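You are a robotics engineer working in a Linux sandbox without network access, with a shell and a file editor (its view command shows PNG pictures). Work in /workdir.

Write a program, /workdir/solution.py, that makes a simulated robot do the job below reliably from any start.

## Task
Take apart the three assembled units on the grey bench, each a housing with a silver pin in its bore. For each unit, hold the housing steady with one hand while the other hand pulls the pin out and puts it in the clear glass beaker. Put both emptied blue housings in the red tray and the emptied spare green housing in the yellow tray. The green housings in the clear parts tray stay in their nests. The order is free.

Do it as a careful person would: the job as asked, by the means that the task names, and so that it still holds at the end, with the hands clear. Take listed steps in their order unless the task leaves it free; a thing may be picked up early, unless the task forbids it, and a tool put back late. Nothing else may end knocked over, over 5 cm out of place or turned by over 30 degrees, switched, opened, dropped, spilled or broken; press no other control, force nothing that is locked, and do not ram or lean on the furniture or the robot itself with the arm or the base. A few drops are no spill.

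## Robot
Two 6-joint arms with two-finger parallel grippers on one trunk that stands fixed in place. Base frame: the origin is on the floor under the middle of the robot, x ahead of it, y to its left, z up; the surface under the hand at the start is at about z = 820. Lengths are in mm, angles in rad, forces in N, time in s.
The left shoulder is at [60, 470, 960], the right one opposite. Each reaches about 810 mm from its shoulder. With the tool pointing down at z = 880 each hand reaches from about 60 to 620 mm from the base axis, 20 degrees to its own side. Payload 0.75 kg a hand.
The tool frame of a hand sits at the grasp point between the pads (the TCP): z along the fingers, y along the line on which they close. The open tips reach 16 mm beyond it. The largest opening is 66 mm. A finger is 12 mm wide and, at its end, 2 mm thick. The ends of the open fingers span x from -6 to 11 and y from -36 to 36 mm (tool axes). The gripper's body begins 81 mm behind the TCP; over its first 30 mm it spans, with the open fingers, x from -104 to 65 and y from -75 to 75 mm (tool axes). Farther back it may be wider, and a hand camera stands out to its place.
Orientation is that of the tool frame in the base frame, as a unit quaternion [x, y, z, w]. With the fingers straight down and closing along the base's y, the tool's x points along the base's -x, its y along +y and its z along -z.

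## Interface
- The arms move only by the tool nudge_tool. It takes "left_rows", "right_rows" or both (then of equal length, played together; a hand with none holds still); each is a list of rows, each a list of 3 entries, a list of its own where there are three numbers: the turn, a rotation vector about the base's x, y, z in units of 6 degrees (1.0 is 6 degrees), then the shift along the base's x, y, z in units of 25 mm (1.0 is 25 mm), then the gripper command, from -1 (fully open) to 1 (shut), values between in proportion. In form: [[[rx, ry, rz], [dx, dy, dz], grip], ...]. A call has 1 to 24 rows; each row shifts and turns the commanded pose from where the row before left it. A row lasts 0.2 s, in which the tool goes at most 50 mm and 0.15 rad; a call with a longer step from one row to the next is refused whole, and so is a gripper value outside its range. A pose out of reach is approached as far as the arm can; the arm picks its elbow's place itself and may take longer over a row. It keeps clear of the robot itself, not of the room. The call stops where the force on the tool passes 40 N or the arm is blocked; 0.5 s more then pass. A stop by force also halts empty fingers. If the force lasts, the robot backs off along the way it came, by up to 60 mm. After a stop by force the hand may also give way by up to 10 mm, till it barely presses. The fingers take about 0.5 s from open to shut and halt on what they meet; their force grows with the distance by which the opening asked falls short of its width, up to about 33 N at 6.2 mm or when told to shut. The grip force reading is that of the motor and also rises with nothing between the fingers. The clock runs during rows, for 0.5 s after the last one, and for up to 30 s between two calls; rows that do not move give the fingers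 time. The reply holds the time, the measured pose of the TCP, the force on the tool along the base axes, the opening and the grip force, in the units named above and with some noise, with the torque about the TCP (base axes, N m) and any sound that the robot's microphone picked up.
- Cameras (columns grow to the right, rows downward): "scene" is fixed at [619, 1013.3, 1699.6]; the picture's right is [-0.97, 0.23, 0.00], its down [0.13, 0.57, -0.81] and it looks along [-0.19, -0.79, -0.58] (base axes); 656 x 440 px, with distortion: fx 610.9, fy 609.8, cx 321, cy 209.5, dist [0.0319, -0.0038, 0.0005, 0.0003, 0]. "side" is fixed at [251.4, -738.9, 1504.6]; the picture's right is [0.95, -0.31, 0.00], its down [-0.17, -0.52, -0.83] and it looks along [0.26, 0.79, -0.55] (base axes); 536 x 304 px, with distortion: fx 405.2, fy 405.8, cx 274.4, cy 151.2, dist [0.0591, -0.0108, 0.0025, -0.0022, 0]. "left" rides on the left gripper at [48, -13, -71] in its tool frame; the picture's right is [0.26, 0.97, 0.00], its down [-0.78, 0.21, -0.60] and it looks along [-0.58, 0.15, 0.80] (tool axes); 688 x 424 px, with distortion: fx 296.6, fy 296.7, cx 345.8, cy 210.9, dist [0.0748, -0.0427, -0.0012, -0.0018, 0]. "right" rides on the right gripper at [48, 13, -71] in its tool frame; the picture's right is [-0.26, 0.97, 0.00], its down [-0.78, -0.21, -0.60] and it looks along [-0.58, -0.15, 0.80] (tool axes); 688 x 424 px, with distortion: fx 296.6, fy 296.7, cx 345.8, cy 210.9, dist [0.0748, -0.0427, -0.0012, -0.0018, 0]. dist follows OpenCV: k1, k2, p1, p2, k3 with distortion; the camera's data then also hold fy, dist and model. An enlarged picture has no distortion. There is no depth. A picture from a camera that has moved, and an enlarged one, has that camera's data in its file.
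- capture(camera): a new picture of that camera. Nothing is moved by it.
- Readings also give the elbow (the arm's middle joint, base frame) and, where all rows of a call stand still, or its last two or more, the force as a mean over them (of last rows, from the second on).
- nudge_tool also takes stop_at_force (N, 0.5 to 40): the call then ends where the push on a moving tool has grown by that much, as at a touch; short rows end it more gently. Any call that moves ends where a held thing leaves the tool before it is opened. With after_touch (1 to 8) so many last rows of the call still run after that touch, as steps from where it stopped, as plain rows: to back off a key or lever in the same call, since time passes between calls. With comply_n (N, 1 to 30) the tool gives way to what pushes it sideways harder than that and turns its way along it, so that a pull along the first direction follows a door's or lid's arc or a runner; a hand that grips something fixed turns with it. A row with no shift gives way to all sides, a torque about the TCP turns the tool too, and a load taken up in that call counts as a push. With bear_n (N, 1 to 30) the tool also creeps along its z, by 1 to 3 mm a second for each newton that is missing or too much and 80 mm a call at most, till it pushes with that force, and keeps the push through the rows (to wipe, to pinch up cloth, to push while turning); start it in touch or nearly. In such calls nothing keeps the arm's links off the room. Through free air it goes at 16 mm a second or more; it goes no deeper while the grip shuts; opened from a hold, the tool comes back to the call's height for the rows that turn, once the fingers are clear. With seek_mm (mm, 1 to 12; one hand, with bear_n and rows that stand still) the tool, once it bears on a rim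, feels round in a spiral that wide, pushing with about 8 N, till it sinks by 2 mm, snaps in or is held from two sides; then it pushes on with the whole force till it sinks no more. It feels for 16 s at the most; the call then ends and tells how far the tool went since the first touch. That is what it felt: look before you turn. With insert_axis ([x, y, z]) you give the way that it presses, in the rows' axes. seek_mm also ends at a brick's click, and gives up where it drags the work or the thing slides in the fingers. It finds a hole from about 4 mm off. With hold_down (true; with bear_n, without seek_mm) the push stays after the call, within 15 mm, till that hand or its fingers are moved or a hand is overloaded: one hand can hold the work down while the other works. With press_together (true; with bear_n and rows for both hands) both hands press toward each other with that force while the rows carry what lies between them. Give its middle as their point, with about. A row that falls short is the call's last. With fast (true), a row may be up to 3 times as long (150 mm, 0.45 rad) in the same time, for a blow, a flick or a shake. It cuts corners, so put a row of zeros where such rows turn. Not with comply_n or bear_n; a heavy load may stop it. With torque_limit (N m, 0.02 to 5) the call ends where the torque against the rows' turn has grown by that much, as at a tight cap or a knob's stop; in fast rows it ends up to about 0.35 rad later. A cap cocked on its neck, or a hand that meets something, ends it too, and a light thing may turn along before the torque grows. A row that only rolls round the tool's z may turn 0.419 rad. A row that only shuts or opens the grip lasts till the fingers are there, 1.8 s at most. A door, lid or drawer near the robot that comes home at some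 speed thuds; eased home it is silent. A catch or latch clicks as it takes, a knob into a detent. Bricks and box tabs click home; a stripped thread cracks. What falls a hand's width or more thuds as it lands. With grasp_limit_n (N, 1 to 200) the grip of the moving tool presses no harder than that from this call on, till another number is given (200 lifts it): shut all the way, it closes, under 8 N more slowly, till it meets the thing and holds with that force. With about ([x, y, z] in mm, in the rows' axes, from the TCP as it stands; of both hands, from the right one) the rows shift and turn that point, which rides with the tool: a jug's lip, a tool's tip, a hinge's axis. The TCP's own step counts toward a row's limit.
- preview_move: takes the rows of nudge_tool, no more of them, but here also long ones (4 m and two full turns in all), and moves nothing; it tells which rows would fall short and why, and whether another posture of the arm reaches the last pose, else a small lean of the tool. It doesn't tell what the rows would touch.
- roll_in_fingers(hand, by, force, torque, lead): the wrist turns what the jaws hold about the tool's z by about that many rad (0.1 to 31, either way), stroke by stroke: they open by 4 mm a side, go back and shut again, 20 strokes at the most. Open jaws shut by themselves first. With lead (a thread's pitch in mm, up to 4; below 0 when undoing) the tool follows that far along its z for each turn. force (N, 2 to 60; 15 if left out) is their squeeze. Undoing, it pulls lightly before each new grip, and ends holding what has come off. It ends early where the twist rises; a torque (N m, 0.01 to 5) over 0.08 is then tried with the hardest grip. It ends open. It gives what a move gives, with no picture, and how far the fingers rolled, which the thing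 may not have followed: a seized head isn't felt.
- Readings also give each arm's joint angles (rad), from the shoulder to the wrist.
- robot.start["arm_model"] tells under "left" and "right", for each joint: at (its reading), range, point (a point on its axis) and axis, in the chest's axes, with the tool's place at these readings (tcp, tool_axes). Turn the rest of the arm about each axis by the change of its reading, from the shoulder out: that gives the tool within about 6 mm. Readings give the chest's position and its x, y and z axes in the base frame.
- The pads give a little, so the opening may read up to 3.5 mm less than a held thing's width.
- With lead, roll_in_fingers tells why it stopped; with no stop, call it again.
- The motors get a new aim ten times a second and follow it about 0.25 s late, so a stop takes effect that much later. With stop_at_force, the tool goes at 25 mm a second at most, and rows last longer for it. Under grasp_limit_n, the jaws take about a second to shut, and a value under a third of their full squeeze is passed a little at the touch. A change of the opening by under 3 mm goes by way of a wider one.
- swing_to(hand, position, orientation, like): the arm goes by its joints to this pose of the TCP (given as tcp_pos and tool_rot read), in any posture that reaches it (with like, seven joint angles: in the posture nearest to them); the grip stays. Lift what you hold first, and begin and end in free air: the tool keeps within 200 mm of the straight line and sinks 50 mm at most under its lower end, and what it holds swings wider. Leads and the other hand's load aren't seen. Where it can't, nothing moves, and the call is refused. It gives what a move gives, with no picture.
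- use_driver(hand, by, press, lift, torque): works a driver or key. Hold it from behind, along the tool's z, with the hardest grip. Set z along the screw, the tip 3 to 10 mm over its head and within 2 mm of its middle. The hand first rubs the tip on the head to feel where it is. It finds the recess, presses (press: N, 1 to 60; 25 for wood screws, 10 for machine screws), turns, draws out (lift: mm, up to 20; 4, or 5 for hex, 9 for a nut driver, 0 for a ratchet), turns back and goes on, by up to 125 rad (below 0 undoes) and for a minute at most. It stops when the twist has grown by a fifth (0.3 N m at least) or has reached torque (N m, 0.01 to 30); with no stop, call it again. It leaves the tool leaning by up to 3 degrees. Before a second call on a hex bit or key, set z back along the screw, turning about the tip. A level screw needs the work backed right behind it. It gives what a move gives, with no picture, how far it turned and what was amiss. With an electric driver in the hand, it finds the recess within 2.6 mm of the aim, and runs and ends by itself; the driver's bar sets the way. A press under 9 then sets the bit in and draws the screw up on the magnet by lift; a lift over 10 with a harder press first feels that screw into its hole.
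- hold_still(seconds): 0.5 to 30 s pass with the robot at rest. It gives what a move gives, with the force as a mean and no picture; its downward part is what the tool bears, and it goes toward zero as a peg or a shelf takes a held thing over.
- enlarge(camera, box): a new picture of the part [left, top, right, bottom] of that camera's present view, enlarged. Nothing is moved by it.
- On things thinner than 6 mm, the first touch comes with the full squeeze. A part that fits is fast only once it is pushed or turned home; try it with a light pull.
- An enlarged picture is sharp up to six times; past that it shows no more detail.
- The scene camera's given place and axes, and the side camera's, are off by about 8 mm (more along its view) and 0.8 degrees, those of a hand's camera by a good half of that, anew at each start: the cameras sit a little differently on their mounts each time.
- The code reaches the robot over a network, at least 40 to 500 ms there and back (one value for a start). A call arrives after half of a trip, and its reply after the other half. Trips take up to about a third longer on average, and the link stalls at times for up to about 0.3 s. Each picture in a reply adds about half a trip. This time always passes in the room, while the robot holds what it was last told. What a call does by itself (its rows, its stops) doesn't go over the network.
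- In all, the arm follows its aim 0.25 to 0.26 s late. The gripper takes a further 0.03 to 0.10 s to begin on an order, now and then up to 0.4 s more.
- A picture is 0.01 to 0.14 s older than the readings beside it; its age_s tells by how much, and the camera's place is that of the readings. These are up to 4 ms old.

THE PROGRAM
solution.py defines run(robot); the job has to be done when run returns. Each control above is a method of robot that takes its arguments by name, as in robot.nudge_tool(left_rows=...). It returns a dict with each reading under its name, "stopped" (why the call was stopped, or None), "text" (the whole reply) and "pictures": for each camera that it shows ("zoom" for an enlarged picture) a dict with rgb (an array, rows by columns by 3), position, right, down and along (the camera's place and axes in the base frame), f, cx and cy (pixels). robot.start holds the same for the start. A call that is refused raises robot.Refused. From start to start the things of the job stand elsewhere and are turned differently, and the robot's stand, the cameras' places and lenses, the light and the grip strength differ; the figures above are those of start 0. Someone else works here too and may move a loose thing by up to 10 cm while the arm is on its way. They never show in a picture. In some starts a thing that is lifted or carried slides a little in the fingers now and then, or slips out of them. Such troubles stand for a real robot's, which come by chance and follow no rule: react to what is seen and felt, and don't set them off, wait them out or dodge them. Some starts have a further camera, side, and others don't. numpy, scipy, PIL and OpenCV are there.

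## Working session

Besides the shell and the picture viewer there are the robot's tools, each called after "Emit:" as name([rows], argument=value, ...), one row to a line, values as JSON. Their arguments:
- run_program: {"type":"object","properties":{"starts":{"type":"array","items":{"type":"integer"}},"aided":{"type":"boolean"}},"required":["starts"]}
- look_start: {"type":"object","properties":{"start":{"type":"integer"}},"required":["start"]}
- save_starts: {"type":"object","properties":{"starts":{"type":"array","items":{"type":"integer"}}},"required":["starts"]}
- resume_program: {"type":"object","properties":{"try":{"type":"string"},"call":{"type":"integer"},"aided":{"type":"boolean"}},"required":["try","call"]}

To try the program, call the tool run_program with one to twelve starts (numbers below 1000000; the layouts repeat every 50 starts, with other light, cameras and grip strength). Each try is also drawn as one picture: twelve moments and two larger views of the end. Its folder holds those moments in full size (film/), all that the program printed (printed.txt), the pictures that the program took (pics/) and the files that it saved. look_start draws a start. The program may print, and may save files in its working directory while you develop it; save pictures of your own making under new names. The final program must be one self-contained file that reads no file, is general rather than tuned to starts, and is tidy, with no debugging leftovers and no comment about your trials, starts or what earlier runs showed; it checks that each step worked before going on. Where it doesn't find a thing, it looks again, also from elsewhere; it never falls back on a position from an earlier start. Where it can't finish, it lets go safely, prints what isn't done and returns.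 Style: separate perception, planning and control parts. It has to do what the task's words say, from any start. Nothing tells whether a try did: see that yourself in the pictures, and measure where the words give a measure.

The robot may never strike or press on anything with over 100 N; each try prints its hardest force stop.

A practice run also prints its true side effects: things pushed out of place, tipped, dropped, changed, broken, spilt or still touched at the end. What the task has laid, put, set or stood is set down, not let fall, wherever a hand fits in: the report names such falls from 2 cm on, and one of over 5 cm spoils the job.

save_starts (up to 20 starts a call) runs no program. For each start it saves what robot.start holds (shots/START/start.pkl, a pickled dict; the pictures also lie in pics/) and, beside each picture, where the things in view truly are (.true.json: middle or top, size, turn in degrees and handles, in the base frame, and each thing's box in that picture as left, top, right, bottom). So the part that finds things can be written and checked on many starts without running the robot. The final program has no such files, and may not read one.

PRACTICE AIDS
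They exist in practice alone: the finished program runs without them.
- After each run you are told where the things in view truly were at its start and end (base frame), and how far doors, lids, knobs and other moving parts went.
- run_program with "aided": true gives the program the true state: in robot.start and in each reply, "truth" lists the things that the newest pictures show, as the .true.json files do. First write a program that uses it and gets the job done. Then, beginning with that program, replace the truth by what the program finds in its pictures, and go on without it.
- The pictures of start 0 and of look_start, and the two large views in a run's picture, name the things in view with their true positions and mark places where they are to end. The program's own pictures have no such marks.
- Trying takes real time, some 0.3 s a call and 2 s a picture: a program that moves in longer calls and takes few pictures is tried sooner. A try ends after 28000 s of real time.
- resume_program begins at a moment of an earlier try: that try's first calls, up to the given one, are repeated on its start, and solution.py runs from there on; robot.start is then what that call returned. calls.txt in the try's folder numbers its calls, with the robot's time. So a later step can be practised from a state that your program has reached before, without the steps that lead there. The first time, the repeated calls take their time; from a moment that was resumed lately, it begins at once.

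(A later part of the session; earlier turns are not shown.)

```bash
cd /workdir && wc -l src/*.py dev/pinf.py && cat src/a_head.py src/c_glass.py
```

```text
   241 src/a_head.py
   294 src/b_perc.py
    89 src/c_glass.py
   351 src/d_world.py
   537 src/e_plan.py
   166 src/f_drive.py
   300 src/g_task.py
    89 src/z_dev.py
   134 dev/pinf.py
  2201 total
"""Take apart three pin-and-housing units with two arms.

One hand holds a housing by its flange while the other draws the pin and stands it in the
beaker; the emptied housing then goes to the tray for its colour. Lengths are in mm and angles
in degrees. The world frame is the robot's base frame with the bench top at z = BENCH.
"""
import functools
import itertools
from dataclasses import dataclass

import cv2
import numpy as np
from scipy import ndimage
from scipy.spatial import ConvexHull, cKDTree
from scipy.spatial.transform import Rotation

# ======================================================================================
# Dimensions and geometry
# ======================================================================================

BENCH = 820.0
UP = np.array([0.0, 0.0, 1.0])
WORK_AREA = ((220.0, 810.0), (-400.0, 400.0))
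TWO_HANDED_REACH = 640.0  # no unit stands farther ahead than this

FLANGE_LENGTH, FLANGE_WIDTH, FLANGE_HEIGHT = 58.0, 48.0, 4.7
BOSS_RADIUS = {"blue": 18.1, "green": 20.0}
BOSS_HEIGHT = {"blue": 23.0, "green": 20.0}
BORE_RADIUS = 13.8
PIN_RADIUS = 12.5
PIN_LENGTH = {"blue": 57.0, "green": 48.0}
TRAY_WIDTH, TRAY_LENGTH, TRAY_HEIGHT, TRAY_FLOOR, TRAY_TAPER = 125.0, 190.0, 35.0, 3.0, 5.5
TRAY_FOR = {"blue": "red", "green": "yellow"}
HOW_MANY = {"red": 1, "yellow": 1, "blue": 2, "green": 1}
BEAKER_RIM, BEAKER_HEIGHT, BEAKER_BORE, BEAKER_SPOUT = 34.6, 94.0, 33.0, 40.0
BEAKER_FLOOR, BEAKER_RING = 3.5, 24.0

SIDES = {"left": 1, "right": -1}
UPPER_ARM, FOREARM, WRIST_TO_TOOL = 305.9, 300.0, 200.0
FULL_OPENING = 66.0
TIPS = np.array([3.7, 0.0, 16.4])  # midway between the fingers' ends, in the tool frame
PADS = np.array([3.7, 0.0, 11.0])  # where round things are gripped


class Setback(Exception):
    """A step did not work, or cannot be done as things stand."""


def turn(vector):
    """The rotation matrix of a rotation vector."""
    return cv2.Rodrigues(np.radians(np.asarray(vector, float)))[0]


def turn_between(start, end):
    """The rotation vector, in world axes, that takes one orientation to another."""
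    return Rotation.from_matrix(end @ start.T).as_rotvec(degrees=True)


def wrap(angle, period=360.0):
    return (angle + period / 2) % period - period / 2


def bearing(vector):
    return float(np.degrees(np.arctan2(vector[1], vector[0])))


def along(heading):
    return np.array([np.cos(np.radians(heading)), np.sin(np.radians(heading)), 0.0])


def length(vector):
    return float(np.linalg.norm(vector))


@dataclass(frozen=True, eq=False)
class Pose:
    """A rigid placement: origin p, axes in the columns of R."""
    p: np.ndarray
    R: np.ndarray

    def place(self, points):
        return np.asarray(points) @ self.R.T + self.p

    def local(self, points):
        return (np.asarray(points) - self.p) @ self.R

    def __matmul__(self, other):
        return Pose(self.place(other.p), self.R @ other.R)

    def inverse(self):
        return Pose(-self.p @ self.R, self.R.T)

    def shifted(self, by):
        return Pose(self.p + by, self.R)

    def turned(self, by, pivot):
        rotation = turn(by)
        return Pose(pivot + rotation @ (self.p - pivot), rotation @ self.R)

    def varied(self, change):
        """Turned about its origin by change[:3] and shifted by change[3:]."""
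        return Pose(self.p + change[3:], turn(change[:3]) @ self.R)

    def change_to(self, other):
        return np.r_[turn_between(self.R, other.R), other.p - self.p]

    @property
    def yaw(self):
        return bearing(self.R[:, 0])


def standing(x, y, yaw=0.0, z=BENCH):
    return Pose(np.array([x, y, z], float), turn([0, 0, yaw]))


def circle(radius, z=0.0, count=28):
    angles = np.arange(count) * 2 * np.pi / count
    return np.c_[radius * np.cos(angles), radius * np.sin(angles), np.full(count, z)]


def cylinder(radius, low, high):
    return np.vstack([circle(radius * 1.003, low), circle(radius * 1.003, high)])


def rounded_rectangle(size_x, size_y, radius, z):
    corners = []
    for quarter, (sx, sy) in enumerate(((1, 1), (-1, 1), (-1, -1), (1, -1))):
        angles = np.linspace(0, np.pi / 2, 5) + quarter * np.pi / 2
        corners.append(np.c_[sx * (size_x / 2 - radius) + radius * np.cos(angles),
                             sy * (size_y / 2 - radius) + radius * np.sin(angles), np.full(5, z)])
    return np.vstack(corners)


def rectangle_gap(points, size_x, size_y, radius):
    over = np.abs(points[:, :2]) - [size_x / 2 - radius, size_y / 2 - radius]
    return np.hypot(*np.maximum(over, 0).T) + np.minimum(over.max(1), 0) - radius


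def box(xs, ys, zs):
    return np.array(list(itertools.product(xs, ys, zs)), float)


def solid_parts(colour):
    """The convex parts of the housing or tray of this colour, in its own frame."""
    if colour in TRAY_FOR:
        flange = [rounded_rectangle(FLANGE_LENGTH, FLANGE_WIDTH, 8, z) for z in (0, FLANGE_HEIGHT)]
        return [np.vstack(flange), cylinder(BOSS_RADIUS[colour], FLANGE_HEIGHT, BOSS_HEIGHT[colour])]
    foot = rounded_rectangle(TRAY_WIDTH - 2 * TRAY_TAPER, TRAY_LENGTH - 2 * TRAY_TAPER, 14, 0)
    rim = [rounded_rectangle(TRAY_WIDTH, TRAY_LENGTH, 12, z) for z in (TRAY_HEIGHT - 1, TRAY_HEIGHT)]
    return [np.vstack([np.linspace(ring, np.roll(ring, 1, 0), 4)[:3].reshape(-1, 3) for ring in [foot] + rim])]


SOLIDS = {colour: solid_parts(colour) for colour in HOW_MANY}
PIN_SOLID = {colour: cylinder(PIN_RADIUS, 0, PIN_LENGTH[colour]) for colour in TRAY_FOR}


def finger_parts(sign):
    """The convex parts of a shut finger in the tool frame: its blade and its root."""
    end, middle = (TIPS[2], (-1.3, 8.7), (0, 1.7)), (-30, (-18, 19), (4, 24))
    root, foot = (-48, (-26, 30), (6, 26)), (-72, (-17, 23), (6, 26))
    return [np.vstack([box(xs, sign * np.array(ys), [z]) for z, xs, ys in sections])
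            for sections in ((end, middle), (middle, root, foot))]


def body_parts(side):
    """The convex parts of a hand behind its fingers, with its cameras, in the tool frame."""
    camera = ((-36, -113), (-36, -132), (-68, -135), (-106, -121), (-106, -114), (-96, -93), (-55, -110))
    return [box((-17, 23), (-75, 75), (-70, -96)),
            np.vstack([box((-22, 26), (-75, 75), (-93, -98)), box((-30, 36), (-30, 30), (-93, -98))]),
            box((-38, 16), (-20, 20), (-82, -135)),
            box((-22, 22), (-28, 28), (-130, -215)),
            box((20, 65), np.array([-11, 11]) - 15 * side, (-67, -89)),
            np.vstack([box([x], (-22, 22), [z]) for x, z in camera])]


class Linkage:
    """An arm's kinematics. A posture is (waist, shoulder, elbow, forearm roll, pitch, tool roll),
    all zero with the arm straight up."""

    def __init__(self, shoulder):
        self.shoulder = np.asarray(shoulder, float)

    def forearm(self, posture):
        """The frame at the elbow whose z runs to the wrist."""
        waist = turn([0, 0, posture[0]])
        elbow = self.shoulder + waist @ turn([0, posture[1], 0])[:, 2] * UPPER_ARM
        return Pose(elbow, waist @ turn([0, posture[1] + posture[2], 0]))

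    def tool(self, posture):
        forearm = self.forearm(posture)
        axes = forearm.R @ turn([0, 0, posture[3]]) @ turn([0, posture[4], 0]) @ turn([0, 0, posture[5]])
        return Pose(forearm.place(FOREARM * UP) + axes[:, 2] * WRIST_TO_TOOL, axes)

    def posture(self, tool):
        """The posture with the elbow up and a positive pitch; a straight arm if out of reach."""
        wrist = tool.p - tool.R[:, 2] * WRIST_TO_TOOL - self.shoulder
        cosine = (wrist @ wrist - UPPER_ARM ** 2 - FOREARM ** 2) / (2 * UPPER_ARM * FOREARM)
        elbow = np.arccos(np.clip(cosine, -1, 1))
        shoulder = (np.arctan2(np.hypot(*wrist[:2]), wrist[2])
                    - np.arctan2(FOREARM * np.sin(elbow), UPPER_ARM + FOREARM * np.cos(elbow)))
        arm = [bearing(wrist), np.degrees(shoulder), np.degrees(elbow)]
        rest = self.forearm(arm).R.T @ tool.R
        pitch = np.degrees(np.arccos(np.clip(rest[2, 2], -1, 1)))
        return np.array(arm + [bearing(rest[:, 2]), pitch, bearing(rest[2] * [-1, 1, 1])])

    def levers(self, posture):
        """The lever (m) by which the arm's weight, in units of the hand's, turns each joint."""
        forearm, tool = self.forearm(posture), self.tool(posture)
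        elbow, wrist, hand = (point - self.shoulder for point in
                              (forearm.p, forearm.place(FOREARM * UP), tool.place(-100 * UP)))
        axes = [forearm.R[:, 1], forearm.R[:, 1], forearm.R[:, 2], forearm.R @ along(posture[3] + 90)]
        spans = [hand + 0.1 * wrist + 0.35 * elbow, hand + 0.1 * wrist - 1.1 * elbow, hand - wrist, hand - wrist]
        return np.r_[0, (axes * np.cross(UP, spans)).sum(1) / 1000, 0]


def slopes(function, x):
    """A function's value and Jacobian."""
    value = function(x)
    return value, np.array([function(x + 1e-3 * step) - value for step in np.eye(len(x))]).T / 1e-3


def robust_weights(misfit, scale):
    """Neighbouring points of an outline are not independent, so they count as 30 at most."""
    return min(1, 30 / len(misfit)) / max(1, scale / 4) ** 2 / (1 + (misfit / scale) ** 2)


def solve(residuals, spread, scales, start=None, rounds=5):
    """Robust least squares with a zero-mean Gaussian prior; residuals are in units of their noise."""
    prior = 1 / np.asarray(spread, float) ** 2
    x = np.zeros(len(prior)) if start is None else np.array(start, float)
    for scale in scales:
        for _ in range(rounds):
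            misfit, jacobian = slopes(residuals, x)
            weighted = jacobian.T * robust_weights(misfit, scale)
            step = np.linalg.solve(np.diag(prior) + weighted @ jacobian, -prior * x - weighted @ misfit)
            x += step
            if np.abs(step).max() < 0.02 * scale:
                break
    return x


# ---- The beaker: its rim shows as a thin dark ring ----

RIM = circle(BEAKER_RIM, BEAKER_HEIGHT, 72)


def ridge(inner, middle, outer):
    """How much darker a spot is than both of its neighbours, as a share of their brightness."""
    ground = np.minimum(inner, outer)
    return np.where(np.minimum(ground, middle) > 0, np.clip((ground - middle) / (ground + 15), -0.1, None), 0)


def ring_scores(view, xs, ys, z, radii, contrast):
    """A contrast between rings of these radii, averaged round each place of a level 1 mm grid."""
    border = int(max(radii)) + 2
    wide = [np.arange(axis[0] - border, axis[-1] + border + 0.5) for axis in (xs, ys)]
    plane = np.stack(np.meshgrid(*wide, [z], indexing="ij"), -1)[:, :, 0]
    level = sample(view.brightness * ~view.hidden, view.pixels(plane))

    def ring_point(radius, heading):
        x, y = np.round(border + radius * along(heading)[:2]).astype(int)
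        return level[x:x + len(xs), y:y + len(ys)]

    return np.mean([np.minimum(contrast(*(ring_point(radius, heading) for radius in radii)), 0.3)
                    for heading in range(0, 360, 9)], 0)


def best_rim_place(views, x_range, y_range):
    """The place that the views together take for the beaker's, and the strength of their vote."""
    xs, ys = np.arange(*x_range), np.arange(*y_range)
    slack = 1 if len(views) == 1 else 7
    scores = [ring_scores(view, xs, ys, BENCH + BEAKER_HEIGHT, BEAKER_RIM + np.array([-4, 0, 4]), ridge)
              for view in views]
    votes = sum(ndimage.maximum_filter(score, slack) for score in scores)
    row, column = np.unravel_index(np.argmax(ndimage.uniform_filter(votes, slack)), votes.shape)
    return standing(xs[row], ys[column]), float(votes[row, column])


def sight_rim(view, pose, reach, spread):
    """Fit the rim to a dark ring within reach of where this pose puts it; None if there is too little."""
    camera, middle = view.pose, pose.place(BEAKER_HEIGHT * UP)
    scale, (ray, distance) = view.scale_at(middle), (middle - camera.p, length(middle - camera.p))
    on_rim = view.pixels(pose.place(RIM))
    if np.mean(view.shows(on_rim)) < 0.75 or -ray[2] < 0.3 * distance:
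        return None
    grey = ndimage.gaussian_filter(view.brightness, max(0.3, 0.6 * scale)) * ~view.hidden
    tangent = np.roll(on_rim, -1, 0) - np.roll(on_rim, 1, 0)
    across = tangent[:, ::-1] * [1, -1] / np.maximum(np.linalg.norm(tangent, axis=1), 1e-6)[:, None]

    def darkness(pixels, normals):
        return ridge(*(sample(grey, pixels + side * (2.6 * scale + 1) * normals) for side in (-1, 0, 1)))

    steps = np.arange(-reach, reach + 0.1, 1.0)
    sideways = np.stack(np.meshgrid(steps, steps), -1).reshape(-1, 2) @ camera.R[:, :2].T
    depths = np.arange(-3, 4) * 0.025
    shifts = np.vstack([sideways + depth * ray for depth in depths if abs(depth) * distance <= reach])
    votes = np.minimum(darkness(view.pixels(pose.place(RIM[::2]) + shifts[:, None]), across[::2]), 0.3).mean(1)
    pose = pose.shifted(shifts[np.argmax(votes)])

    lines = view.pixels(pose.place(RIM))[:, None] + np.linspace(-1, 1, 31)[:, None] * (2 * scale + 1) * across[:, None]
    dark = darkness(lines, across[:, None])
    rows, darkest = np.arange(len(RIM)), np.argmax(dark, 1)
    points = lines[rows, darkest]
    found = (dark[rows, darkest] > 0.14) & (darkest % 30 != 0) & view.shows(points)
    enough = 0.45 * view.shows(on_rim).sum()
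    if found.sum() < enough:
        return None
    sighting = Sighting(view, [RIM], view.flatten(points[found]), pose, grain=GRAIN["beaker"]).refine(spread, (1.5, 0))
    return sighting if sighting.agreement * found.sum() >= 0.9 * enough else None


def find_pin_top(view, middle, expected, taken):
    """The top of a standing pin, a light disc on the level of `middle` and within the beaker's bore.

    The disc nearest to the expected offset is preferred; those at the taken points are passed over.
    """
    def lighter(face, chamfer, outside):
        return np.clip((np.maximum(face, chamfer) - outside) / (outside + 15), -0.1, 0.2)

    steps = np.arange(-23.0, 24)
    offsets = np.stack(np.meshgrid(steps, steps, indexing="ij"), -1)
    scores = ring_scores(view, middle[0] + steps, middle[1] + steps, middle[2], (10, 11.5, 14.5), lighter)
    scores[np.linalg.norm(offsets, axis=2) > 23] = 0
    for point in taken:
        same = view.on_level(view.pixels(point), middle[2]) - middle
        scores[np.linalg.norm(offsets - same[:2], axis=2) < 9] = 0
    best = np.unravel_index(np.argmax(scores - 0.002 * np.linalg.norm(offsets - expected, axis=2)), scores.shape)
    return middle + np.r_[offsets[best], 0] if scores[best] > 0.1 else None
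```

```bash
cd /workdir && cat src/d_world.py
```

```text
# ======================================================================================
# Perception: the scene and the robot's own errors, estimated together
# ======================================================================================

FIXED_CAMERA_DOUBT = np.array([0.8] * 3 + [10.0] * 3)
JOINT_DOUBT = np.array([1.0, 1.0, 1.3, 3.0, 2.5, 3.0])
STAND_DOUBT = np.array([3.0] * 3)
SLACK_DOUBT = np.array([0.3] * 3 + [1.2] * 3)
ANYWHERE = np.array([0.3, 0.3, 60.0, 100.0, 100.0, 0.7])
NUDGED = np.array([1.0, 1.0, 3.0, 3.0, 3.0, 1.2])
JOLTED = np.array([0.0, 0.0, 0.0, 8.0, 8.0, 0.0])
SHAPE_DOUBT = {"housing": np.array([0.4] * 3 + [0.3] * 3), "beaker": np.array([0.5] * 3 + [0.8] * 3),
               "tray": np.array([0.5] * 3 + [1.5] * 3)}


class FixedCamera:
    def __init__(self, picture):
        self.errors = np.zeros(6)
        self.overview = View(picture, self)

    @staticmethod
    def viewpoint(view, errors):
        return view.stated.varied(errors)


class Arm:
    """An arm as it truly is. Its errors are six joint offsets, a shift of its stand, and a slack
    at the tool that holds only near the present posture."""

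    def __init__(self, name, shoulder):
        self.name, self.side = name, SIDES[name]
        self.linkage = Linkage(shoulder)
        self.errors = np.zeros(15)
        self.posture = None  # as read
        self.mount = None  # the camera in the tool frame
        self.opening = FULL_OPENING
        self.load = None

    def pose_at(self, posture, errors=None):
        errors = self.errors if errors is None else errors
        return self.linkage.tool(posture + errors[:6]).shifted(errors[6:9]).varied(errors[9:])

    def posture_for(self, pose):
        return self.linkage.posture(pose.varied(-self.errors[9:]).shifted(-self.errors[6:9])) - self.errors[:6]

    @property
    def pose(self):
        return self.pose_at(self.posture)

    def viewpoint(self, view, errors):
        return self.pose_at(view.posture, errors) @ self.mount

    def hide_fingers(self, view):
        """The fingers mirror the colours round them, so their dark tone alone does not mark them."""
        view.hide(view.covered_by([self.mount.local(part + [0, sign * self.opening / 2, 0])
                                   for sign in (-1, 1) for part in finger_parts(sign)]))

    def hide_load(self, view):
        mask = view.covered_by([self.mount.local(self.load.grip.place(part)) for part in self.load.parts])
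        view.hide(ndimage.binary_dilation(mask, iterations=4))


class Thing:
    """A housing or tray, named by its colour, or the beaker."""

    def __init__(self, kind, pose):
        self.kind, self.base, self.errors = kind, pose, np.zeros(6)
        self.sort = "housing" if kind in TRAY_FOR else "beaker" if kind == "beaker" else "tray"
        self.with_pin = kind in TRAY_FOR
        self.carried = False
        self.seen_in = None  # the last view that agreed with it
        self.measured_in = None  # the last one that showed enough to measure it

    def __str__(self):
        return self.kind if self.kind == self.sort else f"{self.kind} {self.sort}"

    @property
    def pose(self):
        return self.base.varied(self.errors)

    @property
    def footing(self):
        """Its pose without the estimate's tilt."""
        pose = self.pose
        return standing(*pose.p[:2], pose.yaw, pose.p[2])

    @property
    def occluder(self):
        return PIN_SOLID[self.kind] if self.with_pin else None

    def covers(self, view, points, margin):
        """Which of a view's flattened points lie within a margin (mm) of this thing's outline."""
        corners = view.pose.local(self.pose.place(np.vstack(SOLIDS[self.kind])))
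        corners = corners[corners[:, 2] > NEAREST]
        if len(corners) < 30:
            return np.zeros(len(points), bool)
        return outside_by(silhouette(corners), points) < margin / corners[:, 2].mean()


@dataclass(eq=False)
class Load:
    """What a hand carries, at `grip` in its tool frame: a housing, or else the pin of one of this colour."""
    colour: str
    grip: Pose
    housing: Thing = None

    @property
    def parts(self):
        return SOLIDS[self.colour] if self.housing else [PIN_SOLID[self.colour]]

    @property
    def width(self):
        return 2 * (BOSS_RADIUS[self.colour] if self.housing else PIN_RADIUS)


@dataclass(eq=False)
class DroppedPin:
    """A pin in the beaker, at an offset from its axis."""
    colour: str
    offset: np.ndarray
    hidden: bool = False  # its top did not show when it was last looked for


class Estimator:
    """A Kalman filter over the errors of cameras, arms and things."""

    def __init__(self):
        self.slots = {}
        self.covariance = np.zeros((0, 0))

    def enrol(self, owner, spread):
        self.slots[owner] = len(self.covariance) + np.arange(len(spread))
        self.covariance = np.pad(self.covariance, (0, len(spread)))
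        self.loosen(owner, spread)

    def loosen(self, owner, spread, keep=1.0):
        """Keep only a share of what is known of an owner's errors, and add this spread."""
        slot, keep = self.slots[owner], keep * np.ones(len(spread))
        owner.errors *= keep
        self.covariance[slot] *= keep[:, None]
        self.covariance[:, slot] *= keep
        self.covariance[slot, slot] += np.square(spread)

    def linked(self, view, thing):
        """The slots and errors that bear on a view of a thing, and the relative pose they give."""
        camera, split = view.camera, len(view.camera.errors)

        def relative(errors):
            return camera.viewpoint(view, errors[:split]).inverse() @ thing.base.varied(errors[split:])

        return np.r_[self.slots[camera], self.slots[thing]], np.r_[camera.errors, thing.errors], relative

    def doubt(self, view, thing):
        """The spread of a thing's turn and shift as it should appear in a view."""
        slots, errors, relative = self.linked(view, thing)
        camera, expected = view.pose, thing.pose
        _, jacobian = slopes(lambda x: expected.change_to(camera @ relative(x)), errors)
        return np.sqrt(np.diag(jacobian @ self.covariance[np.ix_(slots, slots)] @ jacobian.T))

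    def update(self, thing, sighting, gate=25.0):
        """Take a sighting in, unless it contradicts what is known."""
        slots, prior, relative = self.linked(sighting.view, thing)
        weights, offset = sighting.as_measurement()
        shape = weights * SHAPE_DOUBT[thing.sort]
        errors = prior
        for _ in range(3):
            misfit, jacobian = slopes(
                lambda x: weights @ sighting.pose.change_to(sighting.camera @ relative(x)) + offset, errors)
            surprise = jacobian @ (errors - prior) - misfit
            cross = self.covariance[:, slots] @ jacobian.T
            trust = np.linalg.inv(jacobian @ cross[slots] + shape @ shape.T + np.eye(6))
            change = cross @ trust @ surprise
            errors = prior + change[slots]
        if surprise @ trust @ surprise > gate:
            return False
        for owner, slot in self.slots.items():
            owner.errors += change[slot]
        self.covariance -= cross @ trust @ cross.T
        thing.seen_in = thing.measured_in = sighting.view
        return True


class World:
    """What is known of the robot and of the things of the job."""

    def __init__(self, start):
        self.estimator = Estimator()
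        self.things = []
        self.dropped = []  # the pins in the beaker
        self.row = None  # the middle of the units as they stood at first
        self.cameras = {name: FixedCamera(picture) for name, picture in start["pictures"].items()
                        if name not in SIDES}
        self.arms = {name: Arm(name, np.add(start["chest position"], start["arm_model"][name]["point"][1]))
                     for name in SIDES}
        for camera in self.cameras.values():
            self.estimator.enrol(camera, FIXED_CAMERA_DOUBT)
        for arm in self.arms.values():
            self.estimator.enrol(arm, np.r_[JOINT_DOUBT, STAND_DOUBT, SLACK_DOUBT])

    def all_of(self, *kinds):
        return [thing for thing in self.things if thing.kind in kinds]

    def the(self, kind):
        if not self.all_of(kind):
            raise Setback(f"the {Thing(kind, None)} was not found")
        return self.all_of(kind)[0]

    def missing(self):
        """The kinds of which too few have been found."""
        return [kind for kind, count in {**HOW_MANY, "beaker": 1}.items() if len(self.all_of(kind)) < count]

    def waiting(self):
        """The housings that are neither in a hand nor done with."""
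        return [housing for housing in self.all_of(*TRAY_FOR) if not housing.carried and (
            housing.with_pin or not any(lies_in(housing, tray) for tray in self.all_of(TRAY_FOR[housing.kind])))]

    def other(self, arm):
        return next(other for other in self.arms.values() if other is not arm)

    def add(self, kind, pose):
        thing = Thing(kind, pose)
        self.things.append(thing)
        self.estimator.enrol(thing, ANYWHERE)
        return thing

    def put(self, thing, pose, spread):
        thing.base = pose
        self.estimator.loosen(thing, spread, keep=0.0)

    def arm_moved(self, arm, posture):
        """The slack measured in one posture fades with the distance from it."""
        if arm.posture is not None:
            change = arm.linkage.tool(arm.posture).change_to(arm.linkage.tool(posture))
            keep = np.exp(-length(change[:3]) / 60 - length(change[3:]) / 400)
            self.estimator.loosen(arm, np.r_[np.zeros(9), SLACK_DOUBT * np.sqrt(1 - keep ** 2)],
                                  np.r_[np.ones(9), np.full(6, keep)])
        arm.posture = posture

    def observe(self, view):
        """Follow the things that a view shows, also those that are new or have been moved."""
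        if view.camera in self.arms.values() and view.camera.load:
            view.camera.hide_load(view)
        blobs = {colour: find_blobs(view, colour) for colour in HOW_MANY}
        for colour in HOW_MANY:
            for thing in self.all_of(colour):
                if not thing.carried:
                    self.follow(view, thing, blobs[colour])
        for colour in HOW_MANY:
            for blob in sorted(blobs[colour], key=lambda blob: -blob.area):
                self.identify(view, blob, colour)
        for beaker in self.all_of("beaker"):
            self.follow_beaker(view, beaker)

    def follow(self, view, thing, blobs):
        """Fit a thing where it is expected; the blobs that it explains are taken off the list."""
        doubt = self.estimator.doubt(view, thing)
        error = 2 * length(doubt[3:]) + 1
        own = [blob for blob in blobs if thing.covers(view, view.flatten(blob.middle), error)[0]]
        if not own:
            return
        edge = np.vstack([blob.edge for blob in own])
        for twin in self.all_of(thing.kind):  # the blobs of two like things may run together
            if twin is not thing and not twin.carried:
                edge = edge[~twin.covers(view, edge, error)]
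        if len(edge) < 24:
            return
        sighting = Sighting(view, SOLIDS[thing.kind], edge, thing.pose, thing.occluder, GRAIN[thing.sort])
        sighting.refine(2 * doubt + 0.3, (error, error / 3, 0))
        if sighting.spill > 0.15:
            return
        if sighting.agreement > 0.35 and sighting.coverage > 0.2 and self.estimator.update(thing, sighting):
            thing.seen_in = view
        elif np.mean(Sighting(view, SOLIDS[thing.kind], edge, thing.pose).gaps() > error) < 0.03:
            thing.seen_in = view
        else:
            return
        blobs[:] = [blob for blob in blobs if blob not in own]

    def identify(self, view, blob, colour):
        """Take an unexplained blob for a thing that has been moved, or for one not seen before."""
        place = view.on_level(blob.middle, BENCH + 10)
        is_housing = colour in TRAY_FOR
        full = FLANGE_LENGTH * FLANGE_WIDTH if is_housing else TRAY_WIDTH * TRAY_LENGTH
        if not in_work_area(place) or not 0.1 < blob.area / view.scale_at(place) ** 2 / full < 2.6:
            return
        unseen = [thing for thing in self.all_of(colour) if thing.seen_in is not view and not thing.carried]
        thing = min(unseen, key=lambda thing: length(thing.pose.p - place), default=None)
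        is_new = len(self.all_of(colour)) < HOW_MANY[colour] and not (is_housing and place[0] > TWO_HANDED_REACH)
        if thing is None or length(thing.pose.p - place) > (65 if is_new else 150):
            if not is_new:
                return
            thing = None
        occluder = thing.occluder if thing else PIN_SOLID.get(colour)
        spread = 2 * self.estimator.doubt(view, thing) + 0.5 if thing else np.array([2, 2, 0, 0, 0, 15.0])
        sighting = fit_blob(view, blob, colour, occluder, spread)
        if not sighting.convincing:
            return
        thing = thing or self.add(colour, standing(*sighting.pose.p[:2], sighting.pose.yaw))
        if abs(wrap(sighting.pose.yaw - thing.pose.yaw)) > 90:
            sighting.pose = sighting.pose @ standing(0, 0, 180, 0)
        self.accept(thing, sighting)

    def accept(self, thing, sighting):
        """Take in a trusted sighting; if it contradicts what is known, the thing has been moved."""
        if not self.estimator.update(thing, sighting):
            old, new = thing.footing, standing(*sighting.pose.p[:2], sighting.pose.yaw, thing.pose.p[2])
            for housing in self.all_of(*TRAY_FOR):
                if TRAY_FOR[housing.kind] == thing.kind and lies_in(housing, thing):
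                    self.put(housing, new @ old.inverse() @ housing.footing, 3 * NUDGED)
            self.put(thing, new, ANYWHERE)
            self.estimator.update(thing, sighting, gate=60.0)

    def follow_beaker(self, view, beaker):
        doubt = self.estimator.doubt(view, beaker)
        reach = min(20, 2.5 * length(doubt[3:]) + 3)
        sighting = sight_rim(view, beaker.pose, reach, np.r_[2 * doubt[:2] + 0.3, 1e-3, 2 * doubt[3:] + 2])
        if sighting and not self.estimator.update(beaker, sighting) and sighting.coverage > 0.7:
            self.estimator.loosen(beaker, JOLTED)
            if view.camera in self.arms.values():
                self.estimator.loosen(view.camera, np.r_[np.zeros(9), 2 * SLACK_DOUBT])
            self.estimator.update(beaker, sighting)

    def find_beaker(self, views):
        """Search the whole bench; views from several sides leave no room for a false match."""
        place, vote = best_rim_place(views, *WORK_AREA)
        if vote < 0.2:
            return
        beaker = (self.all_of("beaker") or [self.add("beaker", place)])[0]
        self.put(beaker, place, np.array([0.3, 0.3, 1e-3, 5, 5, 0.7]))
        for view in views:
            self.follow_beaker(view, beaker)

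    def follow_dropped(self, view):
        """Find where the pins stand in the beaker, from a close view that has measured its rim."""
        beaker, taken = self.the("beaker").pose, []
        for pin in sorted(self.dropped, key=lambda pin: pin.hidden):
            top = find_pin_top(view, beaker.place((BEAKER_FLOOR + PIN_LENGTH[pin.colour]) * UP), pin.offset, taken)
            pin.hidden = top is None
            if not pin.hidden:
                pin.offset = (top - beaker.p)[:2]
                taken.append(top)


def in_work_area(point):
    return all(low < value < high for value, (low, high) in zip(point, WORK_AREA))


def lies_in(housing, tray):
    return rectangle_gap(tray.footing.local([housing.pose.p]), TRAY_WIDTH, TRAY_LENGTH, 12)[0] < -15
```

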